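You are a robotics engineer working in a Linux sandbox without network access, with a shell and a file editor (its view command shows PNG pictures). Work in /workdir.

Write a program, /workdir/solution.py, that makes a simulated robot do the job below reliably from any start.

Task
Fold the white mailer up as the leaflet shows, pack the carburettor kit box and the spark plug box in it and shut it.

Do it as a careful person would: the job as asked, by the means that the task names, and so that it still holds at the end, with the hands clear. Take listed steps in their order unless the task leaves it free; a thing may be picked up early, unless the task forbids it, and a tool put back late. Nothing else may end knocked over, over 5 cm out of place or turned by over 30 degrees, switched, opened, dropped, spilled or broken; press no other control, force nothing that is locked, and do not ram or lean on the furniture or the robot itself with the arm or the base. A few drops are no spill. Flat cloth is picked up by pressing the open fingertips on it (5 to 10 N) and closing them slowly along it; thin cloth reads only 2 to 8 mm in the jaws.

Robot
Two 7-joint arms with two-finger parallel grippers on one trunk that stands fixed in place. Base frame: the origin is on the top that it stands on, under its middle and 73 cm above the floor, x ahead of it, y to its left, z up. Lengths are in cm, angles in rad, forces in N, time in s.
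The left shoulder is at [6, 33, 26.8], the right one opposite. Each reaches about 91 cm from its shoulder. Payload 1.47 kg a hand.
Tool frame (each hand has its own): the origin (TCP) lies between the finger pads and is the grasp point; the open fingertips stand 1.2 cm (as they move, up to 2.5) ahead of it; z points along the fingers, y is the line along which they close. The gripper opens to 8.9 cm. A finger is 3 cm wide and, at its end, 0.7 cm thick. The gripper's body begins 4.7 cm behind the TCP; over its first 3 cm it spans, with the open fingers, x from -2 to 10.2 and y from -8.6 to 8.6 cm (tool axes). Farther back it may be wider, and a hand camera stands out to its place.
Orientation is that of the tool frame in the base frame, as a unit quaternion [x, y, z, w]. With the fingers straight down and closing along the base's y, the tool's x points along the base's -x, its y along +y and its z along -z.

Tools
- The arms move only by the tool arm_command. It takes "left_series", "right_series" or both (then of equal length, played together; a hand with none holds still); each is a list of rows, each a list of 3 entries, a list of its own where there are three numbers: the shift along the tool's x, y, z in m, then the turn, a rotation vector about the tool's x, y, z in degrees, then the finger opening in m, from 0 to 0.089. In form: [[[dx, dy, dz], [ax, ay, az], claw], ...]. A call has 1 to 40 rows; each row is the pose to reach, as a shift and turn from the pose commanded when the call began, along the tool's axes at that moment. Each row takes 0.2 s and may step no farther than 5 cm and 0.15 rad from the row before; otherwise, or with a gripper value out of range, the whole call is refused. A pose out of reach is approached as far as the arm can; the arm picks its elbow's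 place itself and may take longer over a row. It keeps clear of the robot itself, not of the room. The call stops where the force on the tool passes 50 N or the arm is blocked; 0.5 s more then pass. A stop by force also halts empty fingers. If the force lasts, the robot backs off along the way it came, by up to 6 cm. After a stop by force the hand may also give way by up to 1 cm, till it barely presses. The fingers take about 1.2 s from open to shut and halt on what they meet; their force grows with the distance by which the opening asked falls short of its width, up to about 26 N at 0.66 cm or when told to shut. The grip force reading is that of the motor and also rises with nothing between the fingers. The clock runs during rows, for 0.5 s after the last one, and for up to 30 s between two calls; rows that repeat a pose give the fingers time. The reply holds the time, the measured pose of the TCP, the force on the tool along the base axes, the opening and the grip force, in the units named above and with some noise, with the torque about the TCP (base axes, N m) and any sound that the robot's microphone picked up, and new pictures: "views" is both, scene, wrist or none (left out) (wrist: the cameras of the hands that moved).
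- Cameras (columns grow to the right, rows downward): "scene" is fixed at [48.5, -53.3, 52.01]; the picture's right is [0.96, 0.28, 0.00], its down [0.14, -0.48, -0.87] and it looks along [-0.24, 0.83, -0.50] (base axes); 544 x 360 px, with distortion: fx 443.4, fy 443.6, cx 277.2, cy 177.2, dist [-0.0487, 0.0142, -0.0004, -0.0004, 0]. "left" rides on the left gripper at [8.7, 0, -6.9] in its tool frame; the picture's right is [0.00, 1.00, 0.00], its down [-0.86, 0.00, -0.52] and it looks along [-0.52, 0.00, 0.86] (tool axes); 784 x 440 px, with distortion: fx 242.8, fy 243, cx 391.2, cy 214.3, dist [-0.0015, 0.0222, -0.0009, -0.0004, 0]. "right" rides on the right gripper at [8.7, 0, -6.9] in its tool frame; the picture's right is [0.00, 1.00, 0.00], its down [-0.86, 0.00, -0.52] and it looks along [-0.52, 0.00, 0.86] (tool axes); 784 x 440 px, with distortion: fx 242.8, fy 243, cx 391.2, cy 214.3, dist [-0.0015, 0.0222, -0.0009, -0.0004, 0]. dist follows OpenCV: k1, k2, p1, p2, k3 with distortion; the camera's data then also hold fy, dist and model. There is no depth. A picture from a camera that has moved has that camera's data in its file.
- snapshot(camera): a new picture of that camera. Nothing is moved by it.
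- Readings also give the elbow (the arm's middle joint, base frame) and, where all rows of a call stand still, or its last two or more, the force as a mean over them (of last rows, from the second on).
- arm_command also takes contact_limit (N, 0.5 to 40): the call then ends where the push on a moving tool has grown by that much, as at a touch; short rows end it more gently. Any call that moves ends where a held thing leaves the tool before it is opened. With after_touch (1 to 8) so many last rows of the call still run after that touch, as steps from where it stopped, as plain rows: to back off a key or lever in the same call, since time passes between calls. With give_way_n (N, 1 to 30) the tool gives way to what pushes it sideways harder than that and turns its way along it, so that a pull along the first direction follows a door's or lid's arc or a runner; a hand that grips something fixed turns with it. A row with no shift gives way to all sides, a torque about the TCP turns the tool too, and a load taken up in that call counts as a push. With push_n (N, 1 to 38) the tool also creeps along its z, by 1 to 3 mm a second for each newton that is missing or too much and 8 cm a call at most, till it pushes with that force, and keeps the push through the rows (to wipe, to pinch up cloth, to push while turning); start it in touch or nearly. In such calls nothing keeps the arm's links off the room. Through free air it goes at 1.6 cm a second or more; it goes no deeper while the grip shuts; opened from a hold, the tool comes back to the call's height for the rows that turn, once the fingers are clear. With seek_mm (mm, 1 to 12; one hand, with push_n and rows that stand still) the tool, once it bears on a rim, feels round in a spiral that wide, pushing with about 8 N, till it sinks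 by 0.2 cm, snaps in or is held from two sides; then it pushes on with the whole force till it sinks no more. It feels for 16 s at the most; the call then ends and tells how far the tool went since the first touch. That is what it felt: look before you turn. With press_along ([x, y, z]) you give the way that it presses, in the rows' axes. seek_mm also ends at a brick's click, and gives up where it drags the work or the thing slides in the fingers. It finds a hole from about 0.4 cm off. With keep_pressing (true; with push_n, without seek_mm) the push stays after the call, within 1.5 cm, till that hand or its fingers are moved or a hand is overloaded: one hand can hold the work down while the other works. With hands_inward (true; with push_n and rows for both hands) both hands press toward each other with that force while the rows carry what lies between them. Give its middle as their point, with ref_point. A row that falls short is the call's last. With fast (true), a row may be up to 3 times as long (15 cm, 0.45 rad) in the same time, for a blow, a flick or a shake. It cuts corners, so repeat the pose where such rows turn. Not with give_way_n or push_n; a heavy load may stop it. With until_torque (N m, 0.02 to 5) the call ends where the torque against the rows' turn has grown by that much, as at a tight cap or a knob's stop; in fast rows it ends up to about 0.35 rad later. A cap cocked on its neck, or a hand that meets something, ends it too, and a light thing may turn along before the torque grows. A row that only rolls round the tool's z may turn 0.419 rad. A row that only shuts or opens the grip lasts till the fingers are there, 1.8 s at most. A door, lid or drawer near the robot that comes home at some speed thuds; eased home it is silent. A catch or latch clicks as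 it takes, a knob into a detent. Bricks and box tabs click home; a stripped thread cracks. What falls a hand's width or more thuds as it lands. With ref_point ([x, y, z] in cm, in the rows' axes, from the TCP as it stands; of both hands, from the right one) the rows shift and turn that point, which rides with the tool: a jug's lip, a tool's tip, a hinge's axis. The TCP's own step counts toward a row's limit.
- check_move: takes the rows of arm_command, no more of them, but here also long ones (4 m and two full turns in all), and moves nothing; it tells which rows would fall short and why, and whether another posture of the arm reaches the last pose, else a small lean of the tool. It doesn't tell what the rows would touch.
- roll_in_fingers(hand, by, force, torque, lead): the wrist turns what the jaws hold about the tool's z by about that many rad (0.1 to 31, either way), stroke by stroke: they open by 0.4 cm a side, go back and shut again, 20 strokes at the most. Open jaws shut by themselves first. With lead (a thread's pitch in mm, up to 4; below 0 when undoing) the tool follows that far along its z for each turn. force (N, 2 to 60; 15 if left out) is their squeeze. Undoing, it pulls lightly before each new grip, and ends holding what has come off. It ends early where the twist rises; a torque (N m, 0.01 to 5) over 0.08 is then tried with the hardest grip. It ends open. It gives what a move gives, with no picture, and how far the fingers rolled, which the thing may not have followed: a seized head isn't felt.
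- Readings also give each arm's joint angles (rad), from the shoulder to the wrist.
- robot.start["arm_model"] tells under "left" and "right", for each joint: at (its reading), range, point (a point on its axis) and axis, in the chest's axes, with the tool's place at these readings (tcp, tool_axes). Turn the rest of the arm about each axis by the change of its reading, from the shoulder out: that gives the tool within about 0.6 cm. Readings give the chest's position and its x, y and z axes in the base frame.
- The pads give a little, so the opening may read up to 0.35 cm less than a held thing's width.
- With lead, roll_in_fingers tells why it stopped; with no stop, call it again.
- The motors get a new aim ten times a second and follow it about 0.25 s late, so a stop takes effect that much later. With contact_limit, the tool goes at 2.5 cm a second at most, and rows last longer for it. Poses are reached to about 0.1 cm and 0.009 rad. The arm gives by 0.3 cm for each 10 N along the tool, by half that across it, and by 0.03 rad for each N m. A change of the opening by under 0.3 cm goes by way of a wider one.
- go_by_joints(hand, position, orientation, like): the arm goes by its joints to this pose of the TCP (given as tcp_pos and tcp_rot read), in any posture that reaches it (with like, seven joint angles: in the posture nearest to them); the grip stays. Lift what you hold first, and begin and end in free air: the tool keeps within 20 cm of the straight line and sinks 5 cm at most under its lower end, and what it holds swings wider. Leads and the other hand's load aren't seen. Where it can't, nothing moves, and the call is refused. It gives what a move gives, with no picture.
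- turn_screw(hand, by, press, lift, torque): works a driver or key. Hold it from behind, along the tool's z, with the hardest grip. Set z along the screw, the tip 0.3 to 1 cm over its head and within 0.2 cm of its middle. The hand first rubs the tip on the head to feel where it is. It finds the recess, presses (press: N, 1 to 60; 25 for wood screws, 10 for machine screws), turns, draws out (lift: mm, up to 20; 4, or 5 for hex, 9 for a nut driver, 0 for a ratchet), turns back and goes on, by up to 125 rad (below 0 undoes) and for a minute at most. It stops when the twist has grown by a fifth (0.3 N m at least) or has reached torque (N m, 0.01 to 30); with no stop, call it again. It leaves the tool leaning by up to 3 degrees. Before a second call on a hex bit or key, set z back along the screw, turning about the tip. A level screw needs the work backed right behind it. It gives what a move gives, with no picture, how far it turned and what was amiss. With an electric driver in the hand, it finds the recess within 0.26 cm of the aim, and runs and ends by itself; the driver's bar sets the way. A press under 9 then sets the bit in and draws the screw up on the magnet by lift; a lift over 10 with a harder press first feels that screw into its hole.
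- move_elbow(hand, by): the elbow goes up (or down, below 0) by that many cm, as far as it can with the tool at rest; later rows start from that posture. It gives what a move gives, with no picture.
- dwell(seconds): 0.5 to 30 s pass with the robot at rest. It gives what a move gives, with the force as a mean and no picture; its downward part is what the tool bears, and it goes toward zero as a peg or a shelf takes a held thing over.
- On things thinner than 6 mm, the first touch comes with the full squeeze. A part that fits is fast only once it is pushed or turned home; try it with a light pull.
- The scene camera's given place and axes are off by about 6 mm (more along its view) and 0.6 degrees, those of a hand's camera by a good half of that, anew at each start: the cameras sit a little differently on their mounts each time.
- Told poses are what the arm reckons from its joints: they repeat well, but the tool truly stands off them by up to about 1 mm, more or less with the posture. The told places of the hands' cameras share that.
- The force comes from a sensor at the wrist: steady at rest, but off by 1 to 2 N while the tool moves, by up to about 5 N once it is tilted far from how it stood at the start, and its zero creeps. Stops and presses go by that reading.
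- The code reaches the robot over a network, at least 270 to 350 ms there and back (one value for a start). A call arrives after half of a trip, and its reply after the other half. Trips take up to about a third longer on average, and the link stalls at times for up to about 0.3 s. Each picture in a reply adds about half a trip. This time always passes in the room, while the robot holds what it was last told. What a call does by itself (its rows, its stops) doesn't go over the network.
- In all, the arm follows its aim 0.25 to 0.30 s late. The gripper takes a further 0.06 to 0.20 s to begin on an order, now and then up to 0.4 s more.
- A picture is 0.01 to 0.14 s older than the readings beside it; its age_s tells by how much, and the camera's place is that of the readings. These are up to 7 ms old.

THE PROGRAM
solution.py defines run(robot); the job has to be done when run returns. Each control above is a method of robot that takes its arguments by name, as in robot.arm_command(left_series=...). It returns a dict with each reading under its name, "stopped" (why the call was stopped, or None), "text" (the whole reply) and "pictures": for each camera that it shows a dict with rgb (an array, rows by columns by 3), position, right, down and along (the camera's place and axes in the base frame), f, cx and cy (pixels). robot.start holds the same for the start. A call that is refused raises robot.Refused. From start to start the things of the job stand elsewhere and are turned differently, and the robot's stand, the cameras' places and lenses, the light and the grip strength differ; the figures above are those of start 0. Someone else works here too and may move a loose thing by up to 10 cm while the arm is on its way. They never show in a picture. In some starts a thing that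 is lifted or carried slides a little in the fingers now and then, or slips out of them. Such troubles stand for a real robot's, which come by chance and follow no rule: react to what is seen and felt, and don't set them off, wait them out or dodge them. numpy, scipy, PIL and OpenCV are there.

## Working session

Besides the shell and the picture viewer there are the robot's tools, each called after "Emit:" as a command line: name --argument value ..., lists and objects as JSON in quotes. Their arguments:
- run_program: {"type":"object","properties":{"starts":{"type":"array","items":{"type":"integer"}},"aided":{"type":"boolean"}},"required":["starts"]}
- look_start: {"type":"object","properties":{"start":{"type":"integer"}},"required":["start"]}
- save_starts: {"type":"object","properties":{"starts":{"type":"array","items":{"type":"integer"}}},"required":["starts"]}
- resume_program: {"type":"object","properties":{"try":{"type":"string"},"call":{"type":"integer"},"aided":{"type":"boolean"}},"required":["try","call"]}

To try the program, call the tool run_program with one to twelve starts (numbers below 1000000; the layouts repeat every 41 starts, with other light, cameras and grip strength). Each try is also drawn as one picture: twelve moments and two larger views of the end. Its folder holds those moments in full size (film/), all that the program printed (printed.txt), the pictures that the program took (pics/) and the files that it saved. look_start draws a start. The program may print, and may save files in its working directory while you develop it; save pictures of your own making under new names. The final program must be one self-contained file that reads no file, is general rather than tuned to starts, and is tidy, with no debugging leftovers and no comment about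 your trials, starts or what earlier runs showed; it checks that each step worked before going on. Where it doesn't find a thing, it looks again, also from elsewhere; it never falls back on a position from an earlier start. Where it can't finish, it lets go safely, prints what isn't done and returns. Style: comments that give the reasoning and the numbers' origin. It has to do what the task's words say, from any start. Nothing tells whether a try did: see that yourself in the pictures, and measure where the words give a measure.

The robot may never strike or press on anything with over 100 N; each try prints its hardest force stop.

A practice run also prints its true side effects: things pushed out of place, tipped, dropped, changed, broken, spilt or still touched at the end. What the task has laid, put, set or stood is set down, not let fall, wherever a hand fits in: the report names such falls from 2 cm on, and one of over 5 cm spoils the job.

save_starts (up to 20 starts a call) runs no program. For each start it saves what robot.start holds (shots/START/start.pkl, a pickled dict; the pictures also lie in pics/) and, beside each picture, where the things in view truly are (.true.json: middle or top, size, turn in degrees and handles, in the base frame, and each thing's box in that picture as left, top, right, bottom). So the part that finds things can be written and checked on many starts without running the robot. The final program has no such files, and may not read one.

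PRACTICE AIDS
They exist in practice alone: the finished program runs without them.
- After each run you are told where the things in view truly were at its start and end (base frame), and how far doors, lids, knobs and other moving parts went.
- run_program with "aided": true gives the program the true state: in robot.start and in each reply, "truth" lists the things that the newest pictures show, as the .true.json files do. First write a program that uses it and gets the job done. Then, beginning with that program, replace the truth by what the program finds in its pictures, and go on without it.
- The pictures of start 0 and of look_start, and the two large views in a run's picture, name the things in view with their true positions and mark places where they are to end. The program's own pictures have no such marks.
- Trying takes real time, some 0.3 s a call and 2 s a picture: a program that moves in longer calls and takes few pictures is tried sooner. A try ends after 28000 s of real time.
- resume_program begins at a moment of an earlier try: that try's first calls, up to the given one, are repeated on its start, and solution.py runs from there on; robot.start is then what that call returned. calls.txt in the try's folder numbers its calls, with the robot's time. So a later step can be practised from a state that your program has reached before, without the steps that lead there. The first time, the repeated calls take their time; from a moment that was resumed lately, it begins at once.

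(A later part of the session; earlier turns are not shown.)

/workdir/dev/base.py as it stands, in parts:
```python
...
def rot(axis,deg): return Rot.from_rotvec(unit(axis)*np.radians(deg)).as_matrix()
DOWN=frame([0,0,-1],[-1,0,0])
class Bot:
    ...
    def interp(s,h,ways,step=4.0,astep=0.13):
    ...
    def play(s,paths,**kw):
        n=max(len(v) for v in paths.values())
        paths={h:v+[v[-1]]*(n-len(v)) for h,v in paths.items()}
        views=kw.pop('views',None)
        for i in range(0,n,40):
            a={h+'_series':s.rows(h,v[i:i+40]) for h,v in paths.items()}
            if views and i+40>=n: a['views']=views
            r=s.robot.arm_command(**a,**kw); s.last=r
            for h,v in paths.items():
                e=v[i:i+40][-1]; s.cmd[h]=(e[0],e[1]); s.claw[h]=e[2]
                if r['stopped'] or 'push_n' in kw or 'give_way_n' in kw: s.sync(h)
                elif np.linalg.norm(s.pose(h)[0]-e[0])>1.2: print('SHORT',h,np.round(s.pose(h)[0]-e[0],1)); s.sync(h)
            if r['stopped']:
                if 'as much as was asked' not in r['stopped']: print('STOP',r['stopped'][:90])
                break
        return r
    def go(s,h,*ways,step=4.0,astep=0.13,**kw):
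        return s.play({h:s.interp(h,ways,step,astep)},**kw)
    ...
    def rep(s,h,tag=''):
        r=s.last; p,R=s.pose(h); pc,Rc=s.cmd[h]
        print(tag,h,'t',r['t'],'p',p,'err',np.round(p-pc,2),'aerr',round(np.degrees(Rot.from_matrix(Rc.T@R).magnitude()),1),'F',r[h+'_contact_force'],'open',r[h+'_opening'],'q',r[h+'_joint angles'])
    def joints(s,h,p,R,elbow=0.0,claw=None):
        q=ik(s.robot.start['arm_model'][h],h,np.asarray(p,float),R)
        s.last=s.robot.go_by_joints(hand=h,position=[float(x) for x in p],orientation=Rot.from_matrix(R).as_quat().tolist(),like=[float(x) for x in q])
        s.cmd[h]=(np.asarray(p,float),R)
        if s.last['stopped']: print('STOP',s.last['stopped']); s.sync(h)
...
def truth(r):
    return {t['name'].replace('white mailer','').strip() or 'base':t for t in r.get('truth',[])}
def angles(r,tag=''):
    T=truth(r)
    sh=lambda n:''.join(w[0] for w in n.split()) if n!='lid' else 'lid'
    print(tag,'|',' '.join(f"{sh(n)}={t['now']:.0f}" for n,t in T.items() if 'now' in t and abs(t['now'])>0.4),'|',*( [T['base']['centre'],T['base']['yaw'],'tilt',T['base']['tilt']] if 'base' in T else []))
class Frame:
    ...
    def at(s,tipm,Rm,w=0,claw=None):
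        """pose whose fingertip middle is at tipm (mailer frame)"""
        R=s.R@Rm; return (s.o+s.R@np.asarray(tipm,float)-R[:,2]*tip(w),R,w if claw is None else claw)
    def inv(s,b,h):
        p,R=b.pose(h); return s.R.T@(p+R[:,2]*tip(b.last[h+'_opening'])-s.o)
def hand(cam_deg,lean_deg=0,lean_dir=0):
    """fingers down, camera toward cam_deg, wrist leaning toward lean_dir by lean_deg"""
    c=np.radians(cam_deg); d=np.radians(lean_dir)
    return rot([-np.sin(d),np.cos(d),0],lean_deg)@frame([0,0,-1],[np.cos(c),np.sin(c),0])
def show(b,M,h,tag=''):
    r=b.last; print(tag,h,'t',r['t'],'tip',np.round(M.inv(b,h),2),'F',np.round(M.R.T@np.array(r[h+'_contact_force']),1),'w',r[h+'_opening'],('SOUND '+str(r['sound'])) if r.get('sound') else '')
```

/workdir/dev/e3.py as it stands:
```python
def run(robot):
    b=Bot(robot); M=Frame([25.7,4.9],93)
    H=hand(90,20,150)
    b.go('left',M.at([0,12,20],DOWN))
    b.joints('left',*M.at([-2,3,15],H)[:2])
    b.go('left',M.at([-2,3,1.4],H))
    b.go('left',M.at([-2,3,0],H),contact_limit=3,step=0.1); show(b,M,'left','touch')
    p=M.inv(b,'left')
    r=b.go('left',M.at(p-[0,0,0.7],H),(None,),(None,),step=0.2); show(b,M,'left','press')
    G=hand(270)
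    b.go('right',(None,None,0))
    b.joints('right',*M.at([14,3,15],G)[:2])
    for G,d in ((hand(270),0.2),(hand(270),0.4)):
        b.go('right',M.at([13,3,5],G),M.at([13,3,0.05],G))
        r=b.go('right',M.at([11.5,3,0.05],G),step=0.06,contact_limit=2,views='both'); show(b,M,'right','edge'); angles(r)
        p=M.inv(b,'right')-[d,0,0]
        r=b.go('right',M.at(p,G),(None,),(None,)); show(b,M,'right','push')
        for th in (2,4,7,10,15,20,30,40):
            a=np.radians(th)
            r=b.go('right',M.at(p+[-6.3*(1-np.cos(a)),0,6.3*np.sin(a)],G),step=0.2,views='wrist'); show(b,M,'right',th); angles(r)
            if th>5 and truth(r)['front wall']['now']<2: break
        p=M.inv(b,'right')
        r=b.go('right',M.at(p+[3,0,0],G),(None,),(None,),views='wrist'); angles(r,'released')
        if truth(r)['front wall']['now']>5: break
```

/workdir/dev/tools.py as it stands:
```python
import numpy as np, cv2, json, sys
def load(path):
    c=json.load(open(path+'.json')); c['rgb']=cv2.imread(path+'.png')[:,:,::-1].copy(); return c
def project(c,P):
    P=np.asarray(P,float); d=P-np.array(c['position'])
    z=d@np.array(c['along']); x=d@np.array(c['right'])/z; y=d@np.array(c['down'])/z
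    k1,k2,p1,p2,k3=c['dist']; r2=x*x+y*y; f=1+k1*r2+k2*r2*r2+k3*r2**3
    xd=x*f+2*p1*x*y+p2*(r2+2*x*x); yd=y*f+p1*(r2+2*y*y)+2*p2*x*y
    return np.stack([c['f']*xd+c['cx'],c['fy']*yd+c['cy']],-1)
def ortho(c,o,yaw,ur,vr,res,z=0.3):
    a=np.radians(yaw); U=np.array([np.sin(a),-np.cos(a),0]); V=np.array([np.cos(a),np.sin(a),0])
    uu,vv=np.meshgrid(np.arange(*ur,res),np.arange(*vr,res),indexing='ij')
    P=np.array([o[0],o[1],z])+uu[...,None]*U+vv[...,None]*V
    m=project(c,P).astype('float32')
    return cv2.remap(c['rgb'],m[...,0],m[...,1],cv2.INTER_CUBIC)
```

```bash
cd /workdir/dev && sed -i 's/H=hand(90,20,150)/H=hand(90,10,170)/; s/contact_limit=2,views/contact_limit=3,views/' e3.py && cat base.py e3.py > ../solution.py
```

```text
(no output)
```

Emit:
run_program --starts '[12]' --aided true

```text
start 12: the program ran to its end; ended at 51 s after 22 calls; force stops 0; side effects: mailer is still touched; picture: runs/010_start12/film.png
truly, at the start (base frame, cm): white mailer middle [25.7, 4.9, 0.2], turned 93.0 degrees; carburettor kit box middle [25.3, 32.6, 0.9], turned -18.0 degrees; white mailer inside top [25.3, 4.9, 0.3], turned 93.0 degrees; spark plug box middle [17.1, -28.6, 1.1], turned -62.0 degrees; white mailer right front ear middle [33.3, 16.5, 0.2], turned to -0.0 degrees (shut 90.0, open 0.0); white mailer right wall top middle [24.9, 20.9, 0.2], turned to -0.0 degrees (shut 90.0, open 0.0); white mailer right outer wall middle [25.1, 17.4, 0.2], turned to -0.0 degrees (shut 90.0, open 0.0); white mailer right inner wall middle [24.8, 24.3, 0.2], turned to -0.0 degrees (shut 90.0, open 0.0); white mailer front wall middle [34.0, 5.3, 0.2], turned to 0.0 degrees (shut 90.0, open 0.0); white mailer left front ear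 middle [34.4, -5.9, 0.2], turned to -0.0 degrees (shut 90.0, open 0.0); white mailer left wall top middle [26.5, -11.1, 0.2], turned to -0.0 degrees (shut 90.0, open 0.0); white mailer left inner wall middle [26.6, -14.5, 0.2], turned to -0.0 degrees (shut 90.0, open 0.0); white mailer left outer wall middle [26.3, -7.6, 0.2], turned to -0.0 degrees (shut 90.0, open 0.0); white mailer right back ear middle [17.0, 15.7, 0.2], turned to 0.0 degrees (shut 90.0, open 0.0); white mailer left back ear middle [18.1, -6.7, 0.2], turned to 0.0 degrees (shut 90.0, open 0.0); white mailer back wall middle [17.4, 4.5, 0.2], turned to -0.0 degrees (shut 90.0, open 0.0)
truly, at the end (base frame, cm): white mailer middle [25.7, 4.8, 0.2], turned 93.0 degrees; carburettor kit box middle [25.3, 32.6, 0.9], turned -18.0 degrees; white mailer inside top [25.3, 4.8, 0.3], turned 93.0 degrees; spark plug box middle [17.1, -28.6, 1.1], turned -62.0 degrees; white mailer back wall middle [17.4, 4.4, 0.2], turned to 0.0 degrees (shut 90.0, open 0.0); white mailer front wall middle [33.9, 5.2, 0.2], turned to 0.5 degrees (shut 90.0, open 0.0); white mailer right outer wall middle [25.1, 17.3, 0.2], turned to 0.0 degrees (shut 90.0, open 0.0); white mailer right back ear middle [17.0, 15.7, 0.2], turned to 0.0 degrees (shut 90.0, open 0.0); white mailer right front ear middle [33.3, 16.5, 0.2], turned to 0.0 degrees (shut 90.0, open 0.0); white mailer right wall top middle [24.9, 20.8, 0.2], turned to -0.0 degrees (shut 90.0, open 0.0); white mailer lid middle [9.2, 4.1, 0.2], turned to -0.0 degrees (shut 90.0, open 0.0); white mailer left back ear middle [18.1, -6.8, 0.2], turned to 0.0 degrees (shut 90.0, open 0.0); white mailer left outer wall middle [26.3, -7.6, 0.2], turned to 0.0 degrees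 (shut 90.0, open 0.0); white mailer right lid wing middle [8.8, 14.6, 0.2], turned to 0.0 degrees (shut 90.0, open 0.0); white mailer left front ear middle [34.3, -6.0, 0.2], turned to -0.0 degrees (shut 90.0, open 0.0); white mailer right inner wall middle [24.7, 24.2, 0.2], turned to -0.0 degrees (shut 90.0, open 0.0)
truly, parts that move: white mailer right front ear turns from 90 (shut) to 0 (open) degrees: -0 at the start, -0 to -0 on the way, 0 at the end; white mailer right wall top turns from 90 (shut) to 0 (open) degrees: -0 at the start, -0 to -0 on the way, -0 at the end; white mailer right outer wall turns from 90 (shut) to 0 (open) degrees: -0 at the start, -0 to -0 on the way, 0 at the end; white mailer right inner wall turns from 90 (shut) to 0 (open) degrees: -0 at the start, -0 to -0 on the way, -0 at the end; white mailer front wall turns from 90 (shut) to 0 (open) degrees: 0 at the start, 0 to 4.4 on the way, 0.5 at the end; white mailer left front ear turns from 90 (shut) to 0 (open) degrees: -0 at the start, -0 to -0 on the way, -0 at the end; white mailer left wall top turns from 90 (shut) to 0 (open) degrees: -0 at the start, -0 to -0 on the way, -0 at the end; white mailer left inner wall turns from 90 (shut) to 0 (open) degrees: -0 at the start, -0 to -0 on the way, -0 at the end
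touch left t 13.7 tip [-2.04  2.93  0.37] F [0.  0.2 1.3] w 0.0 
press left t 15.8 tip [-2.02  2.94  0.3 ] F [-3.5  7.  25.1] w 0.0 
edge right t 31.0 tip [12.1   2.99  0.11] F [0.3 0.2 0.2] w 0.0 
 |  | [25.7, 4.9, 0.2] 93.0 tilt 0
push right t 32.7 tip [12.06  2.98  0.12] F [ 3.  -0.8 -0.4] w 0.0 
2 right t 34.0 tip [12.02  2.95  0.26] F [ 3.4 -0.6 -0.9] w 0.0 
 | fw=2 | [25.7, 4.9, 0.2] 93.0 tilt 0
4 right t 35.4 tip [12.    3.    0.43] F [ 3.  -0.2 -1.2] w 0.0 
 | fw=3 | [25.7, 4.9, 0.2] 93.0 tilt 0
7 right t 36.7 tip [12.    3.01  0.76] F [ 2.9 -0.6 -1.6] w 0.0 
 | fw=4 bw=1 | [25.7, 4.9, 0.2] 93.0 tilt 1
10 right t 38.3 tip [11.8   3.07  1.12] F [ 0.2 -0.  -0.1] w 0.0 
 | fw=0 | [25.7, 4.9, 0.2] 93.0 tilt 0
released | fw=0 | [25.7, 4.8, 0.2] 93.0 tilt 0
edge right t 43.9 tip [12.77  3.01  0.09] F [-0.9  0.1  1.3] w 0.0 
 | fw=0 | [25.7, 4.8, 0.2] 93.0 tilt 0
push right t 45.6 tip [12.53  3.03  0.09] F [ 1.4 -0.5  2.2] w 0.0 
2 right t 46.9 tip [12.42  2.99  0.15] F [0.  0.3 0.3] w 0.0 
 | fw=0 | [25.7, 4.8, 0.2] 93.0 tilt 0
4 right t 48.2 tip [12.45  3.02  0.39] F [-0.  -0.1  0.1] w 0.0 
 | fw=0 | [25.7, 4.8, 0.2] 93.0 tilt 0
7 right t 49.6 tip [12.44  2.98  0.73] F [-0.7  0.2 -0.4] w 0.0 
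 | fw=0 | [25.7, 4.8, 0.2] 93.0 tilt 0
released | fw=0 | [25.7, 4.8, 0.2] 93.0 tilt 0
```

```bash
cd /workdir/dev && cat > e3.py <<'EOF'
def run(robot):
    b=Bot(robot); M=Frame([25.7,4.9],93)
    H=hand(90,10,170)
    b.go('left',M.at([0,12,20],DOWN))
    b.joints('left',*M.at([-2,3,15],H)[:2])
    b.go('left',M.at([-2,3,1.4],H))
    r=b.go('left',M.at([-2,3,-0.3],H),(None,),(None,),step=0.3); show(b,M,'left','press')
    G=hand(270)
    b.go('right',(None,None,0))
    b.joints('right',*M.at([14,3,15],G)[:2])
    for G,d in ((hand(270),0.45),(hand(270),0.7)):
        b.go('right',M.at([13,3,5],G),M.at([13,3,0.12],G))
        p=np.array([12.1-d,3,0.12])
        r=b.go('right',M.at(p,G),(None,),(None,),step=0.2); show(b,M,'right','push')
        for th in (4,7,10,15,20,30,40,50):
            a=np.radians(th)
            r=b.go('right',M.at(p+[-6.3*(1-np.cos(a)),0,6.3*np.sin(a)],G),step=0.2,views='wrist'); show(b,M,'right',th); angles(r)
            if th>5 and truth(r)['front wall']['now']<2: break
        p=M.inv(b,'right')
        r=b.go('right',M.at(p+[3,0,1.5],G),(None,),(None,),views='wrist'); angles(r,'released')
        if truth(r)['front wall']['now']>5: break
    for i in range(3):
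        robot.dwell(seconds=10); angles(robot.snapshot(camera='right'),'later')
EOF
cat base.py e3.py > ../solution.py
```

```text
(no output)
```

Emit:
run_program --starts '[12]' --aided true

```text
start 12: the program ran to its end; ended at 76 s after 24 calls; force stops 0; side effects: mailer is still touched; picture: runs/011_start12/film.png
truly, at the start (base frame, cm): white mailer middle [25.7, 4.9, 0.2], turned 93.0 degrees; carburettor kit box middle [25.3, 32.6, 0.9], turned -18.0 degrees; white mailer inside top [25.3, 4.9, 0.3], turned 93.0 degrees; spark plug box middle [17.1, -28.6, 1.1], turned -62.0 degrees; white mailer right front ear middle [33.3, 16.5, 0.2], turned to -0.0 degrees (shut 90.0, open 0.0); white mailer right wall top middle [24.9, 20.9, 0.2], turned to -0.0 degrees (shut 90.0, open 0.0); white mailer right outer wall middle [25.1, 17.4, 0.2], turned to -0.0 degrees (shut 90.0, open 0.0); white mailer right inner wall middle [24.8, 24.3, 0.2], turned to -0.0 degrees (shut 90.0, open 0.0); white mailer front wall middle [34.0, 5.3, 0.2], turned to 0.0 degrees (shut 90.0, open 0.0); white mailer left front ear middle [34.4, -5.9, 0.2], turned to -0.0 degrees (shut 90.0, open 0.0); white mailer left wall top middle [26.5, -11.1, 0.2], turned to -0.0 degrees (shut 90.0, open 0.0); white mailer left inner wall middle [26.6, -14.5, 0.2], turned to -0.0 degrees (shut 90.0, open 0.0); white mailer left outer wall middle [26.3, -7.6, 0.2], turned to -0.0 degrees (shut 90.0, open 0.0); white mailer right back ear middle [17.0, 15.7, 0.2], turned to 0.0 degrees (shut 90.0, open 0.0); white mailer left back ear middle [18.1, -6.7, 0.2], turned to 0.0 degrees (shut 90.0, open 0.0); white mailer back wall middle [17.4, 4.5, 0.2],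 turned to -0.0 degrees (shut 90.0, open 0.0)
truly, at the end (base frame, cm): white mailer middle [25.8, 4.7, 0.2], turned 93.0 degrees; carburettor kit box middle [25.3, 32.6, 0.9], turned -18.0 degrees; white mailer inside top [25.4, 4.7, 0.3], turned 93.0 degrees; spark plug box middle [17.1, -28.6, 1.1], turned -62.0 degrees; white mailer back wall middle [17.5, 4.3, 0.2], turned to 0.0 degrees (shut 90.0, open 0.0); white mailer front wall middle [34.0, 5.1, 0.2], turned to 0.0 degrees (shut 90.0, open 0.0); white mailer right outer wall middle [25.2, 17.2, 0.2], turned to 0.1 degrees (shut 90.0, open 0.0); white mailer right back ear middle [17.1, 15.6, 0.2], turned to 0.0 degrees (shut 90.0, open 0.0); white mailer right front ear middle [33.4, 16.3, 0.2], turned to 0.0 degrees (shut 90.0, open 0.0); white mailer right wall top middle [25.0, 20.7, 0.2], turned to -0.0 degrees (shut 90.0, open 0.0); white mailer lid middle [9.3, 3.9, 0.2], turned to -0.0 degrees (shut 90.0, open 0.0); white mailer left back ear middle [18.1, -6.9, 0.2], turned to 0.0 degrees (shut 90.0, open 0.0); white mailer left outer wall middle [26.4, -7.8, 0.2], turned to 0.0 degrees (shut 90.0, open 0.0); white mailer right lid wing middle [8.9, 14.4, 0.2], turned to 0.0 degrees (shut 90.0, open 0.0); white mailer left front ear middle [34.4, -6.2, 0.2], turned to 0.0 degrees (shut 90.0, open 0.0); white mailer right inner wall middle [24.9, 24.0, 0.2], turned to -0.0 degrees (shut 90.0, open 0.0)
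truly, parts that move: white mailer right front ear turns from 90 (shut) to 0 (open) degrees: -0 at the start, -0 to -0 on the way, 0 at the end; white mailer right wall top turns from 90 (shut) to 0 (open) degrees: -0 at the start, -0 to -0 on the way, -0 at the end; white mailer right outer wall turns from 90 (shut) to 0 (open) degrees: -0 at the start, -0 to 0.1 on the way, 0.1 at the end; white mailer right inner wall turns from 90 (shut) to 0 (open) degrees: -0 at the start, -0 to -0 on the way, -0 at the end; white mailer front wall turns from 90 (shut) to 0 (open) degrees: 0 at the start, 0 to 10.7 on the way, 0 at the end; white mailer left front ear turns from 90 (shut) to 0 (open) degrees: -0 at the start, -0 to -0 on the way, 0 at the end; white mailer left wall top turns from 90 (shut) to 0 (open) degrees: -0 at the start, -0 to -0 on the way, -0 at the end; white mailer left inner wall turns from 90 (shut) to 0 (open) degrees: -0 at the start, -0 to -0 on the way, -0 at the end
press left t 12.8 tip [-2.    2.94  0.27] F [-4.   9.7 25.3] w 0.0 
push right t 26.0 tip [12.07  2.98  0.28] F [ 5.9  0.4 -0.6] w 0.0 
4 right t 27.4 tip [12.03  2.94  0.59] F [ 5.9 -0.  -0.9] w 0.0 
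 | fw=4 | [25.7, 4.8, 0.2] 93.0 tilt 0
7 right t 28.8 tip [11.97  2.92  0.95] F [ 5.4 -0.5 -0.8] w 0.0 
 | fw=8 | [25.7, 4.8, 0.2] 93.0 tilt 0
10 right t 30.2 tip [11.92  2.92  1.26] F [ 6.2  0.8 -1.6] w 0.0 
 | fw=11 | [25.7, 4.8, 0.2] 93.0 tilt 0
15 right t 31.8 tip [11.41  2.94  1.72] F [-0.  -0.2 -0.3] w 0.0 
 |  | [25.7, 4.8, 0.2] 93.0 tilt 0
released |  | [25.7, 4.8, 0.2] 93.0 tilt 0
push right t 37.8 tip [11.57  3.1   0.38] F [ 1.2 -0.1  2.6] w 0.0 
4 right t 39.3 tip [11.34  3.03  0.6 ] F [-0.2  0.3  0. ] w 0.0 
 |  | [25.7, 4.8, 0.2] 93.0 tilt 0
7 right t 40.6 tip [11.38  3.03  0.94] F [ 0.2 -0.1 -0.2] w 0.0 
 |  | [25.7, 4.8, 0.2] 93.0 tilt 0
released |  | [25.7, 4.8, 0.2] 93.0 tilt 0
later |  | [25.7, 4.7, 0.2] 93.0 tilt 0
later |  | [25.8, 4.7, 0.2] 93.0 tilt 0
later |  | [25.8, 4.7, 0.2] 93.0 tilt 0
```

```bash
cd /workdir/dev && cat > e3.py <<'EOF'
def run(robot):
    b=Bot(robot); M=Frame([25.7,4.9],93)
    H=hand(180,5,180)
    b.go('left',M.at([0,12,20],DOWN))
    b.joints('left',*M.at([-2,3,15],H)[:2])
    b.go('left',M.at([-2,3,1.4],H))
    r=b.go('left',M.at([-2,3,-0.4],H),(None,),(None,),step=0.3); show(b,M,'left','press')
    w=4.0
    G=hand(270,6,0)
    b.go('right',(None,None,w))
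    b.joints('right',*M.at([14,3,15],G)[:2])
    off=rot([0,1,0],6)@np.array([-w/2,0,0])
    def at(p): return M.at(np.array(p)+off,G,w)
    for d0,d1 in ((0.4,0.9),(0.6,1.3)):
        b.go('right',at([12.5,3,5]),at([12.5,3,0.15]))
        r=b.go('right',at([11.45-d0,3,0.05]),(None,),(None,),step=0.2); show(b,M,'right','push')
        for th in (4,8,12,16,20,25,30,40,50):
            a=np.radians(th); L=6.3-d0-(d1-d0)*min(1,th/16)
            r=b.go('right',at([5.15+L*np.cos(a),3,0.05+L*np.sin(a)]),step=0.2,views='wrist'); show(b,M,'right',th); angles(r)
            if th>5 and truth(r)['front wall']['now']<th/3: break
        p=M.inv(b,'right')
        r=b.go('right',M.at(p+[1.5,0,1.5],G,w),M.at(p+[2,0,4],G,w),(None,),(None,),views='wrist'); angles(r,'released')
        if truth(r)['front wall']['now']>5: break
EOF
cat base.py e3.py > ../solution.py
```

```text
(no output)
```

Emit:
run_program --starts '[12]' --aided true

```text
start 12: the program ran to its end; ended at 36 s after 17 calls; force stops 1, the hardest at 50 N; side effects: mailer is still touched; picture: runs/012_start12/film.png
truly, at the start (base frame, cm): white mailer middle [25.7, 4.9, 0.2], turned 93.0 degrees; carburettor kit box middle [25.3, 32.6, 0.9], turned -18.0 degrees; white mailer inside top [25.3, 4.9, 0.3], turned 93.0 degrees; spark plug box middle [17.1, -28.6, 1.1], turned -62.0 degrees; white mailer right front ear middle [33.3, 16.5, 0.2], turned to -0.0 degrees (shut 90.0, open 0.0); white mailer right wall top middle [24.9, 20.9, 0.2], turned to -0.0 degrees (shut 90.0, open 0.0); white mailer right outer wall middle [25.1, 17.4, 0.2], turned to -0.0 degrees (shut 90.0, open 0.0); white mailer right inner wall middle [24.8, 24.3, 0.2], turned to -0.0 degrees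 (shut 90.0, open 0.0); white mailer front wall middle [34.0, 5.3, 0.2], turned to 0.0 degrees (shut 90.0, open 0.0); white mailer left front ear middle [34.4, -5.9, 0.2], turned to -0.0 degrees (shut 90.0, open 0.0); white mailer left wall top middle [26.5, -11.1, 0.2], turned to -0.0 degrees (shut 90.0, open 0.0); white mailer left inner wall middle [26.6, -14.5, 0.2], turned to -0.0 degrees (shut 90.0, open 0.0); white mailer left outer wall middle [26.3, -7.6, 0.2], turned to -0.0 degrees (shut 90.0, open 0.0); white mailer right back ear middle [17.0, 15.7, 0.2], turned to 0.0 degrees (shut 90.0, open 0.0); white mailer left back ear middle [18.1, -6.7, 0.2], turned to 0.0 degrees (shut 90.0, open 0.0); white mailer back wall middle [17.4, 4.5, 0.2], turned to -0.0 degrees (shut 90.0, open 0.0)
truly, at the end (base frame, cm): white mailer middle [25.2, 4.6, 0.2], turned 93.0 degrees; carburettor kit box middle [25.3, 32.6, 0.9], turned -18.0 degrees; white mailer inside top [24.8, 4.6, 0.3], turned 93.0 degrees; spark plug box middle [17.1, -28.6, 1.1], turned -62.0 degrees; white mailer back wall middle [16.9, 4.2, 0.2], turned to 0.0 degrees (shut 90.0, open 0.0); white mailer front wall middle [33.4, 5.0, 0.6], turned to 8.2 degrees (shut 90.0, open 0.0); white mailer right outer wall middle [24.6, 17.1, 0.2], turned to 0.2 degrees (shut 90.0, open 0.0); white mailer right back ear middle [16.6, 15.5, 0.2], turned to 0.1 degrees (shut 90.0, open 0.0); white mailer right front ear middle [32.8, 16.2, 0.6], turned to 0.0 degrees (shut 90.0, open 0.0); white mailer right wall top middle [24.5, 20.6, 0.2], turned to -0.0 degrees (shut 90.0, open 0.0); white mailer lid middle [8.8, 3.8, 0.2], turned to -0.0 degrees (shut 90.0, open 0.0); white mailer left back ear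 middle [17.6, -7.0, 0.2], turned to 0.1 degrees (shut 90.0, open 0.0); white mailer left outer wall middle [25.8, -7.9, 0.2], turned to 0.0 degrees (shut 90.0, open 0.0); white mailer right lid wing middle [8.3, 14.3, 0.2], turned to 0.0 degrees (shut 90.0, open 0.0); white mailer right inner wall middle [24.3, 24.0, 0.2], turned to -0.0 degrees (shut 90.0, open 0.0); white mailer left front ear middle [33.9, -6.3, 0.6], turned to -0.0 degrees (shut 90.0, open 0.0)
truly, parts that move: white mailer right front ear turns from 90 (shut) to 0 (open) degrees: -0 at the start, -0 to -0 on the way, 0 at the end; white mailer right wall top turns from 90 (shut) to 0 (open) degrees: -0 at the start, -0 to -0 on the way, -0 at the end; white mailer right outer wall turns from 90 (shut) to 0 (open) degrees: -0 at the start, -0 to 0.2 on the way, 0.2 at the end; white mailer right inner wall turns from 90 (shut) to 0 (open) degrees: -0 at the start, -0 to -0 on the way, -0 at the end; white mailer front wall turns from 90 (shut) to 0 (open) degrees: 0 at the start, 0 to 26.1 on the way, 8.2 at the end; white mailer left front ear turns from 90 (shut) to 0 (open) degrees: -0 at the start, -0 to -0 on the way, -0 at the end; white mailer left wall top turns from 90 (shut) to 0 (open) degrees: -0 at the start, -0 to -0 on the way, -0 at the end; white mailer left inner wall turns from 90 (shut) to 0 (open) degrees: -0 at the start, -0 to -0 on the way, -0 at the end
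press left t 7.6 tip [-1.98  2.99  0.38] F [-1.9  9.7 25.7] w 0.0 
push right t 20.8 tip [9.37 3.01 0.35] F [5.3 0.2 0.2] w 4.12 
4 right t 22.2 tip [9.36 2.96 0.73] F [ 7.   0.9 -1.1] w 4.12 
 | fw=4 | [25.7, 4.8, 0.2] 93.0 tilt 0
8 right t 23.8 tip [9.27 2.94 1.16] F [ 7.9  0.4 -1.4] w 4.16 
 | fw=8 | [25.7, 4.8, 0.2] 93.0 tilt 0
12 right t 25.4 tip [9.18 2.89 1.56] F [ 9.1  0.7 -1.4] w 4.16 
 | fw=11 | [25.7, 4.7, 0.2] 93.0 tilt 0
16 right t 27.0 tip [9.04 2.86 1.93] F [10.3 -0.3 -1.4] w 4.2 
 | fw=14 | [25.7, 4.7, 0.2] 93.0 tilt 0
20 right t 28.4 tip [8.93 2.85 2.28] F [10.8 -0.2 -1. ] w 4.2 
 | fw=18 | [25.7, 4.7, 0.2] 93.0 tilt 0
25 right t 30.0 tip [8.78 2.84 2.69] F [10.  -1.3 -0.3] w 4.2 
 | fw=22 | [25.6, 4.7, 0.2] 93.0 tilt 0
30 right t 31.6 tip [8.58 2.86 3.08] F [12.  -0.3 -0.7] w 4.16 
 | fw=26 | [25.6, 4.7, 0.2] 93.0 tilt 0
STOP stopped in row 5 (left hand): the force on the tool passed its limit at 50 N (the readings
40 right t 33.7 tip [8.31 2.74 3.34] F [-0.6 -0.4  0.1] w 3.99 
 | fw=8 | [25.2, 4.6, 0.2] 93.0 tilt 0
released | fw=8 | [25.2, 4.6, 0.2] 93.0 tilt 0
```

```bash
cd /workdir
cd dev && cat > e4.py <<'EOF'
def run(robot):
    b=Bot(robot); M=Frame([19.4,-3.2],91)
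    b.go('left',([30,35,30],DOWN))
    w=8.0; H=hand(180)
    b.go('right',M.at([2,0,10],H,w),M.at([2,0,1.0],H,w))
    r=b.go('right',M.at([2,0,0.1],H,w),(None,),(None,),step=0.3,views='wrist'); show(b,M,'right','press'); angles(r)
    r=b.go('right',M.at([7,3,0.1],H,w),step=0.6,views='wrist'); show(b,M,'right','drag'); angles(r)
    r=b.go('right',M.at([7,3,0.1],hand(140),w),astep=0.05,views='wrist'); show(b,M,'right','turn'); angles(r)
    r=b.go('right',M.at([7,3,-0.1],hand(140),w),M.at([7,3,-0.1],hand(180),w),astep=0.05,views='wrist'); show(b,M,'right','turn'); angles(r)
    r=b.go('right',M.at([4,-3,-0.1],hand(180),w),step=0.6,views='wrist'); show(b,M,'right','drag'); angles(r)
    b.go('right',M.at([4,-3,12],hand(180),w))
    for p in ([30,0,25],[30,-14,22],[30,14,22]):
        b.go('right',(p,rot([0,1,0],75)@DOWN),views='wrist'); b.rep('right')
EOF
cat base.py e4.py > ../solution.py
```

```text
(no output)
```

Emit:
run_program --starts '[29]' --aided true

```text
start 29: the program ran to its end; ended at 31 s after 11 calls; force stops 0; side effects: none; picture: runs/013_start29/film.png
truly, at the start (base frame, cm): white mailer middle [19.4, -3.2, 0.2], turned 91.0 degrees; carburettor kit box middle [29.0, 36.7, 0.9], turned -117.0 degrees; white mailer inside top [19.0, -3.3, 0.3], turned 91.0 degrees; spark plug box middle [34.1, -21.1, 1.1], turned 41.0 degrees; white mailer left front ear middle [27.8, -14.3, 0.2], turned to -0.0 degrees (shut 90.0, open 0.0); white mailer right front ear middle [27.2, 8.2, 0.2], turned to -0.0 degrees (shut 90.0, open 0.0); white mailer front wall middle [27.6, -3.0, 0.2], turned to 0.0 degrees (shut 90.0, open 0.0); white mailer left wall top middle [19.7, -19.2, 0.2], turned to -0.0 degrees (shut 90.0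, open 0.0); white mailer left inner wall middle [19.8, -22.6, 0.2], turned to -0.0 degrees (shut 90.0, open 0.0); white mailer left outer wall middle [19.7, -15.7, 0.2], turned to -0.0 degrees (shut 90.0, open 0.0); white mailer right inner wall middle [18.9, 16.1, 0.2], turned to -0.0 degrees (shut 90.0, open 0.0); white mailer right wall top middle [19.0, 12.7, 0.2], turned to -0.0 degrees (shut 90.0, open 0.0); white mailer right outer wall middle [19.1, 9.3, 0.2], turned to -0.0 degrees (shut 90.0, open 0.0); white mailer left back ear middle [11.5, -14.7, 0.2], turned to 0.0 degrees (shut 90.0, open 0.0); white mailer right back ear middle [10.9, 7.8, 0.2], turned to 0.0 degrees (shut 90.0, open 0.0); white mailer back wall middle [11.0, -3.4, 0.2], turned to -0.0 degrees (shut 90.0, open 0.0)
truly, at the end (base frame, cm): white mailer middle [20.8, -4.6, 0.2], turned 92.0 degrees; carburettor kit box middle [29.0, 36.7, 0.9], turned -117.0 degrees; white mailer inside top [20.4, -4.6, 0.3], turned 92.0 degrees; spark plug box middle [34.1, -21.1, 1.1], turned 41.0 degrees; white mailer right front ear middle [28.5, 6.9, 0.2], turned to 0.0 degrees (shut 90.0, open 0.0); white mailer right inner wall middle [20.1, 14.8, 0.2], turned to -0.0 degrees (shut 90.0, open 0.0); white mailer right wall top middle [20.2, 11.4, 0.2], turned to -0.0 degrees (shut 90.0, open 0.0); white mailer right outer wall middle [20.4, 7.9, 0.2], turned to 0.2 degrees (shut 90.0, open 0.0); white mailer front wall middle [29.0, -4.3, 0.2], turned to 0.1 degrees (shut 90.0, open 0.0); white mailer right back ear middle [12.2, 6.4, 0.2], turned to 0.0 degrees (shut 90.0, open 0.0); white mailer back wall middle [12.5, -4.9, 0.2], turned to -0.0 degrees (shut 90.0, open 0.0); white mailer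 right lid wing middle [4.0, 5.4, 0.2], turned to 0.0 degrees (shut 90.0, open 0.0); white mailer left front ear middle [29.3, -15.6, 0.2], turned to 0.0 degrees (shut 90.0, open 0.0); white mailer lid middle [4.3, -5.1, 0.2], turned to -0.0 degrees (shut 90.0, open 0.0); white mailer left outer wall middle [21.2, -17.1, 0.2], turned to -0.0 degrees (shut 90.0, open 0.0); white mailer left back ear middle [13.0, -16.1, 0.2], turned to 0.1 degrees (shut 90.0, open 0.0)
truly, parts that move: white mailer left front ear turns from 90 (shut) to 0 (open) degrees: -0 at the start, -0 to -0 on the way, 0 at the end; white mailer right front ear turns from 90 (shut) to 0 (open) degrees: -0 at the start, -0 to -0 on the way, 0 at the end; white mailer front wall turns from 90 (shut) to 0 (open) degrees: 0 at the start, 0 to 0.2 on the way, 0.1 at the end; white mailer left wall top turns from 90 (shut) to 0 (open) degrees: -0 at the start, -0 to -0 on the way, 0 at the end; white mailer left inner wall turns from 90 (shut) to 0 (open) degrees: -0 at the start, -0 to -0 on the way, 0 at the end; white mailer left outer wall turns from 90 (shut) to 0 (open) degrees: -0 at the start, -0 to 0.1 on the way, -0 at the end; white mailer right inner wall turns from 90 (shut) to 0 (open) degrees: -0 at the start, -0 to -0 on the way, -0 at the end; white mailer right wall top turns from 90 (shut) to 0 (open) degrees: -0 at the start, -0 to -0 on the way, -0 at the end
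press right t 7.3 tip [2.07 0.04 0.32] F [-0.8 -0.7  5.3] w 8.09 
 |  | [19.4, -3.2, 0.2] 91.0 tilt 0
drag right t 10.3 tip [7.04 3.03 0.33] F [-2.5 -0.8  6.7] w 8.11 
 |  | [23.0, -1.9, 0.2] 93.0 tilt 0
turn right t 14.2 tip [7.15 3.1  0.32] F [-0.  -0.7  6.4] w 8.09 
 |  | [22.9, -1.8, 0.2] 92.0 tilt 0
turn right t 18.4 tip [7.28 3.12 0.19] F [ 1.5 -0.2  7.4] w 8.19 
 |  | [22.9, -1.8, 0.2] 92.0 tilt 0
drag right t 21.9 tip [ 4.25 -2.72  0.29] F [1.8 2.1 6.4] w 8.11 
 |  | [20.8, -4.6, 0.2] 92.0 tilt 0
STOP stopped in row 3 (right hand): the held thing left the tool; the commanded pose is now the
 right t 26.4 p [29.73 -0.08 24.96] err [-0.27 -0.08 -0.04] aerr 0.3 F [-1.0, 0.9, 0.6] open 8.01 q [1.016, 0.693, -0.641, 1.468, 0.852, 2.375, -2.756]
 right t 28.5 p [ 29.74 -14.23  21.82] err [-0.26 -0.23 -0.18] aerr 0.4 F [-0.7, 0.1, -0.2] open 8.01 q [0.824, 0.513, -0.562, 1.799, 0.483, 2.232, -3.019]
 right t 31.0 p [29.7  13.75 21.91] err [-0.3  -0.25 -0.09] aerr 0.4 F [-0.4, 0.5, 0.1] open 8.01 q [0.874, 1.009, -0.316, 0.946, 1.094, 2.295, -2.354]
```

```bash
cd /workdir/dev && python3 - <<'EOF'
s=open('base.py').read()
s=s.replace("""        for i in range(0,n,40):
            a=""","""        for i in range(0,n,40):
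            if i==0: s.todo=paths
            a=""")
s=s.replace("""            if r['stopped']:
                if 'as much""","""            if r['stopped'] and 'held thing left' in r['stopped']:
                import re
                k=i+int(re.search(r'row (\\d+)',r['stopped']).group(1)); print('RESUME',k)
                return s.play({h:s.interp(h,v[min(k-1,n-1):]) for h,v in paths.items()},views=views,**kw)
            if r['stopped']:
                if 'as much""")
open('base.py','w').write(s)
EOF
cat > e4.py <<'EOF'
def run(robot):
    b=Bot(robot); M=Frame([25.7,4.9],93)
    b.go('left',([30,40,30],DOWN))
    sg=-1
    for H,w,z,step in ((hand(180),0,0.1,0.6),(hand(180),0,-0.3,0.6),(hand(180),0,-0.3,2.0),(hand(180),8,-0.5,0.6),(hand(180,20,0),0,0.4,0.6),(hand(180,20,270),0,0.1,0.6),(hand(180),3,-0.3,0.6)):
        a=[-3,2.5*-sg,0]; c=[-3,2.5*sg,0]
        b.go('right',M.at(a+3*Z,H,w),M.at(a+1.3*Z,H,w),(None,),(None,),(None,),(None,),(None,))
        r=b.go('right',M.at(a+z*Z,H,w),(None,),(None,),step=0.3); show(b,M,'right','press')
        r=b.go('right',M.at(c+z*Z,H,w),step=step,views='wrist'); show(b,M,'right','drag'); angles(r)
        b.go('right',M.at(c+3*Z,H,w))
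        sg=-sg
    H=hand(180); w=8
    b.go('right',M.at([-3,0,2],H,w),(None,),(None,),(None,),(None,))
    b.go('right',M.at([-3,0,-0.5],H,w),step=0.3)
    r=b.go('right',M.at([-3,0,-0.5],hand(150),w),astep=0.1,views='wrist'); show(b,M,'right','turn'); angles(r)
    b.go('right',M.at([-3,0,5],H,w))
EOF
cat base.py e4.py > ../solution.py
```

```text
(no output)
```

Emit:
run_program --starts '[12]' --aided true

```text
start 12: the program ran to its end; ended at 76 s after 36 calls; force stops 3, the hardest at 50 N; side effects: none; picture: runs/014_start12/film.png
truly, at the start (base frame, cm): white mailer middle [25.7, 4.9, 0.2], turned 93.0 degrees; carburettor kit box middle [25.3, 32.6, 0.9], turned -18.0 degrees; white mailer inside top [25.3, 4.9, 0.3], turned 93.0 degrees; spark plug box middle [17.1, -28.6, 1.1], turned -62.0 degrees; white mailer right front ear middle [33.3, 16.5, 0.2], turned to -0.0 degrees (shut 90.0, open 0.0); white mailer right wall top middle [24.9, 20.9, 0.2], turned to -0.0 degrees (shut 90.0, open 0.0); white mailer right outer wall middle [25.1, 17.4, 0.2], turned to -0.0 degrees (shut 90.0, open 0.0); white mailer right inner wall middle [24.8, 24.3, 0.2], turned to -0.0 degrees (shut 90.0, open 0.0); white mailer front wall middle [34.0, 5.3, 0.2], turned to 0.0 degrees (shut 90.0, open 0.0); white mailer left front ear middle [34.4, -5.9, 0.2], turned to -0.0 degrees (shut 90.0, open 0.0); white mailer left wall top middle [26.5, -11.1, 0.2], turned to -0.0 degrees (shut 90.0, open 0.0); white mailer left inner wall middle [26.6, -14.5, 0.2], turned to -0.0 degrees (shut 90.0, open 0.0); white mailer left outer wall middle [26.3, -7.6, 0.2], turned to -0.0 degrees (shut 90.0, open 0.0); white mailer right back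 ear middle [17.0, 15.7, 0.2], turned to 0.0 degrees (shut 90.0, open 0.0); white mailer left back ear middle [18.1, -6.7, 0.2], turned to 0.0 degrees (shut 90.0, open 0.0); white mailer back wall middle [17.4, 4.5, 0.2], turned to -0.0 degrees (shut 90.0, open 0.0)
truly, at the end (base frame, cm): white mailer middle [26.4, -1.2, 0.2], turned 89.0 degrees; carburettor kit box middle [25.3, 32.6, 0.9], turned -18.0 degrees; white mailer inside top [26.0, -1.2, 0.3], turned 89.0 degrees; spark plug box middle [17.1, -28.6, 1.1], turned -62.0 degrees; white mailer right back ear middle [18.5, 10.2, 0.2], turned to 0.1 degrees (shut 90.0, open 0.0); white mailer back wall middle [18.1, -1.0, 0.2], turned to 0.0 degrees (shut 90.0, open 0.0); white mailer right outer wall middle [26.7, 11.3, 0.2], turned to 0.0 degrees (shut 90.0, open 0.0); white mailer right wall top middle [26.8, 14.8, 0.2], turned to 0.0 degrees (shut 90.0, open 0.0); white mailer right front ear middle [34.8, 9.9, 0.2], turned to 0.1 degrees (shut 90.0, open 0.0); white mailer right lid wing middle [10.2, 9.7, 0.2], turned to 0.1 degrees (shut 90.0, open 0.0); white mailer front wall middle [34.7, -1.4, 0.2], turned to 0.1 degrees (shut 90.0, open 0.0); white mailer lid middle [10.0, -0.8, 0.2], turned to 0.0 degrees (shut 90.0, open 0.0); white mailer right inner wall middle [26.9, 18.2, 0.2], turned to -0.0 degrees (shut 90.0, open 0.0); white mailer left back ear middle [18.0, -12.3, 0.2], turned to 0.1 degrees (shut 90.0, open 0.0); white mailer left outer wall middle [26.1, -13.7, 0.2], turned to 0.0 degrees (shut 90.0, open 0.0); white mailer left lid wing middle [9.8, -11.3, 0.2], turned to 0.3 degrees (shut 90.0, open 0.0)
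truly, parts that move: white mailer right front ear turns from 90 (shut) to 0 (open) degrees: -0 at the start, -0 to 0.1 on the way, 0.1 at the end; white mailer right wall top turns from 90 (shut) to 0 (open) degrees: -0 at the start, -0 to -0 on the way, 0 at the end; white mailer right outer wall turns from 90 (shut) to 0 (open) degrees: -0 at the start, -0 to 0.2 on the way, 0 at the end; white mailer right inner wall turns from 90 (shut) to 0 (open) degrees: -0 at the start, -0 to -0 on the way, -0 at the end; white mailer front wall turns from 90 (shut) to 0 (open) degrees: 0 at the start, 0 to 0.1 on the way, 0.1 at the end; white mailer left front ear turns from 90 (shut) to 0 (open) degrees: -0 at the start, -0 to -0 on the way, 0 at the end; white mailer left wall top turns from 90 (shut) to 0 (open) degrees: -0 at the start, -0 to -0 on the way, -0 at the end; white mailer left inner wall turns from 90 (shut) to 0 (open) degrees: -0 at the start, -0 to -0 on the way, -0 at the end
press right t 8.0 tip [-3.04  2.54  0.35] F [-1.5 -1.8  5.8] w 0.0 
drag right t 10.7 tip [-3.06 -2.45  0.37] F [-0.5  2.2  5.4] w 0.0 
 |  | [26.0, 3.2, 0.2] 92.0 tilt 0
press right t 16.7 tip [-3.   -2.46  0.32] F [-3.2 -5.4 15.5] w 0.0 
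STOP stopped in row 7 (right hand): the force on the tool passed its limit at 50 N (the reading
drag right t 18.7 tip [-2.86  0.28  0.37] F [-0.  -0.7  1.7] w 0.0 
 |  | [26.0, 4.8, 0.2] 93.0 tilt 0
press right t 24.6 tip [-2.93  2.62  0.34] F [-2.8 -5.5 13.3] w 0.0 
drag right t 26.0 tip [-2.84 -1.83  0.36] F [-0.4  4.9 10.2] w 0.0 
 |  | [26.4, 2.5, 0.2] 93.0 tilt 0
press right t 32.5 tip [-2.94 -2.36  0.32] F [-4.6 -4.9 19.9] w 8.23 
STOP stopped in row 4 (right hand): the force on the tool passed its limit at 50 N (the reading
drag right t 34.0 tip [-2.85 -1.36  0.34] F [-1.2  0.6  3.8] w 7.88 
 | low=1 | [26.4, 2.9, 0.2] 92.0 tilt 0
press right t 40.4 tip [-2.86  2.47  0.85] F [-2.8 -4.4 14.5] w 0.0 
drag right t 43.1 tip [-2.76 -2.14  0.85] F [-0.3  3.2 10.7] w 0.0 
 |  | [26.8, 0.2, 0.2] 92.0 tilt 0
press right t 49.2 tip [-3.02 -2.6   0.42] F [-2.7 -3.5 13. ] w 0.0 
STOP stopped in row 2 (right hand): the force on the tool passed its limit at 50 N (the reading
drag right t 50.4 tip [-2.95 -2.47  0.49] F [-0.4 -0.5  3.1] w 0.0 
 |  | [26.8, 0.3, 0.2] 92.0 tilt 0
press right t 57.4 tip [-2.98  2.63  0.37] F [-3.  -4.9 16.6] w 3.04 
RESUME 4
drag right t 61.7 tip [-2.8  -2.27  0.36] F [-0.7 -0.1 13.7] w 2.69 
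 |  | [27.1, -1.1, 0.2] 92.0 tilt 0
RESUME 4
turn right t 72.4 tip [-2.7   0.27  0.24] F [ 1.  -1.6 14.6] w 8.23 
 |  | [26.5, -1.2, 0.2] 88.0 tilt 0
RESUME 3
```

```bash
cd /workdir/dev && python3 -c "
from tools import *
import glob
fs=sorted(glob.glob('/workdir/runs/013_start29/pics/*_right.png'))[-3:]
c=load(fs[0][:-4]); res=0.06
yy,zz=np.meshgrid(np.arange(-42,42,res),np.arange(40,-2,-res))
P=np.stack([3+0*yy,yy,zz],-1)
m=project(c,P).astype('float32'); im=cv2.remap(c['rgb'],m[...,0],m[...,1],cv2.INTER_CUBIC)
cv2.imwrite('/workdir/pics/m0.png',np.vstack([np.hstack([cv2.imread(fs[1]),cv2.imread(fs[2])]),cv2.resize(im[:,:,::-1],(1568,784))]))
"
```

```text
(no output)
```

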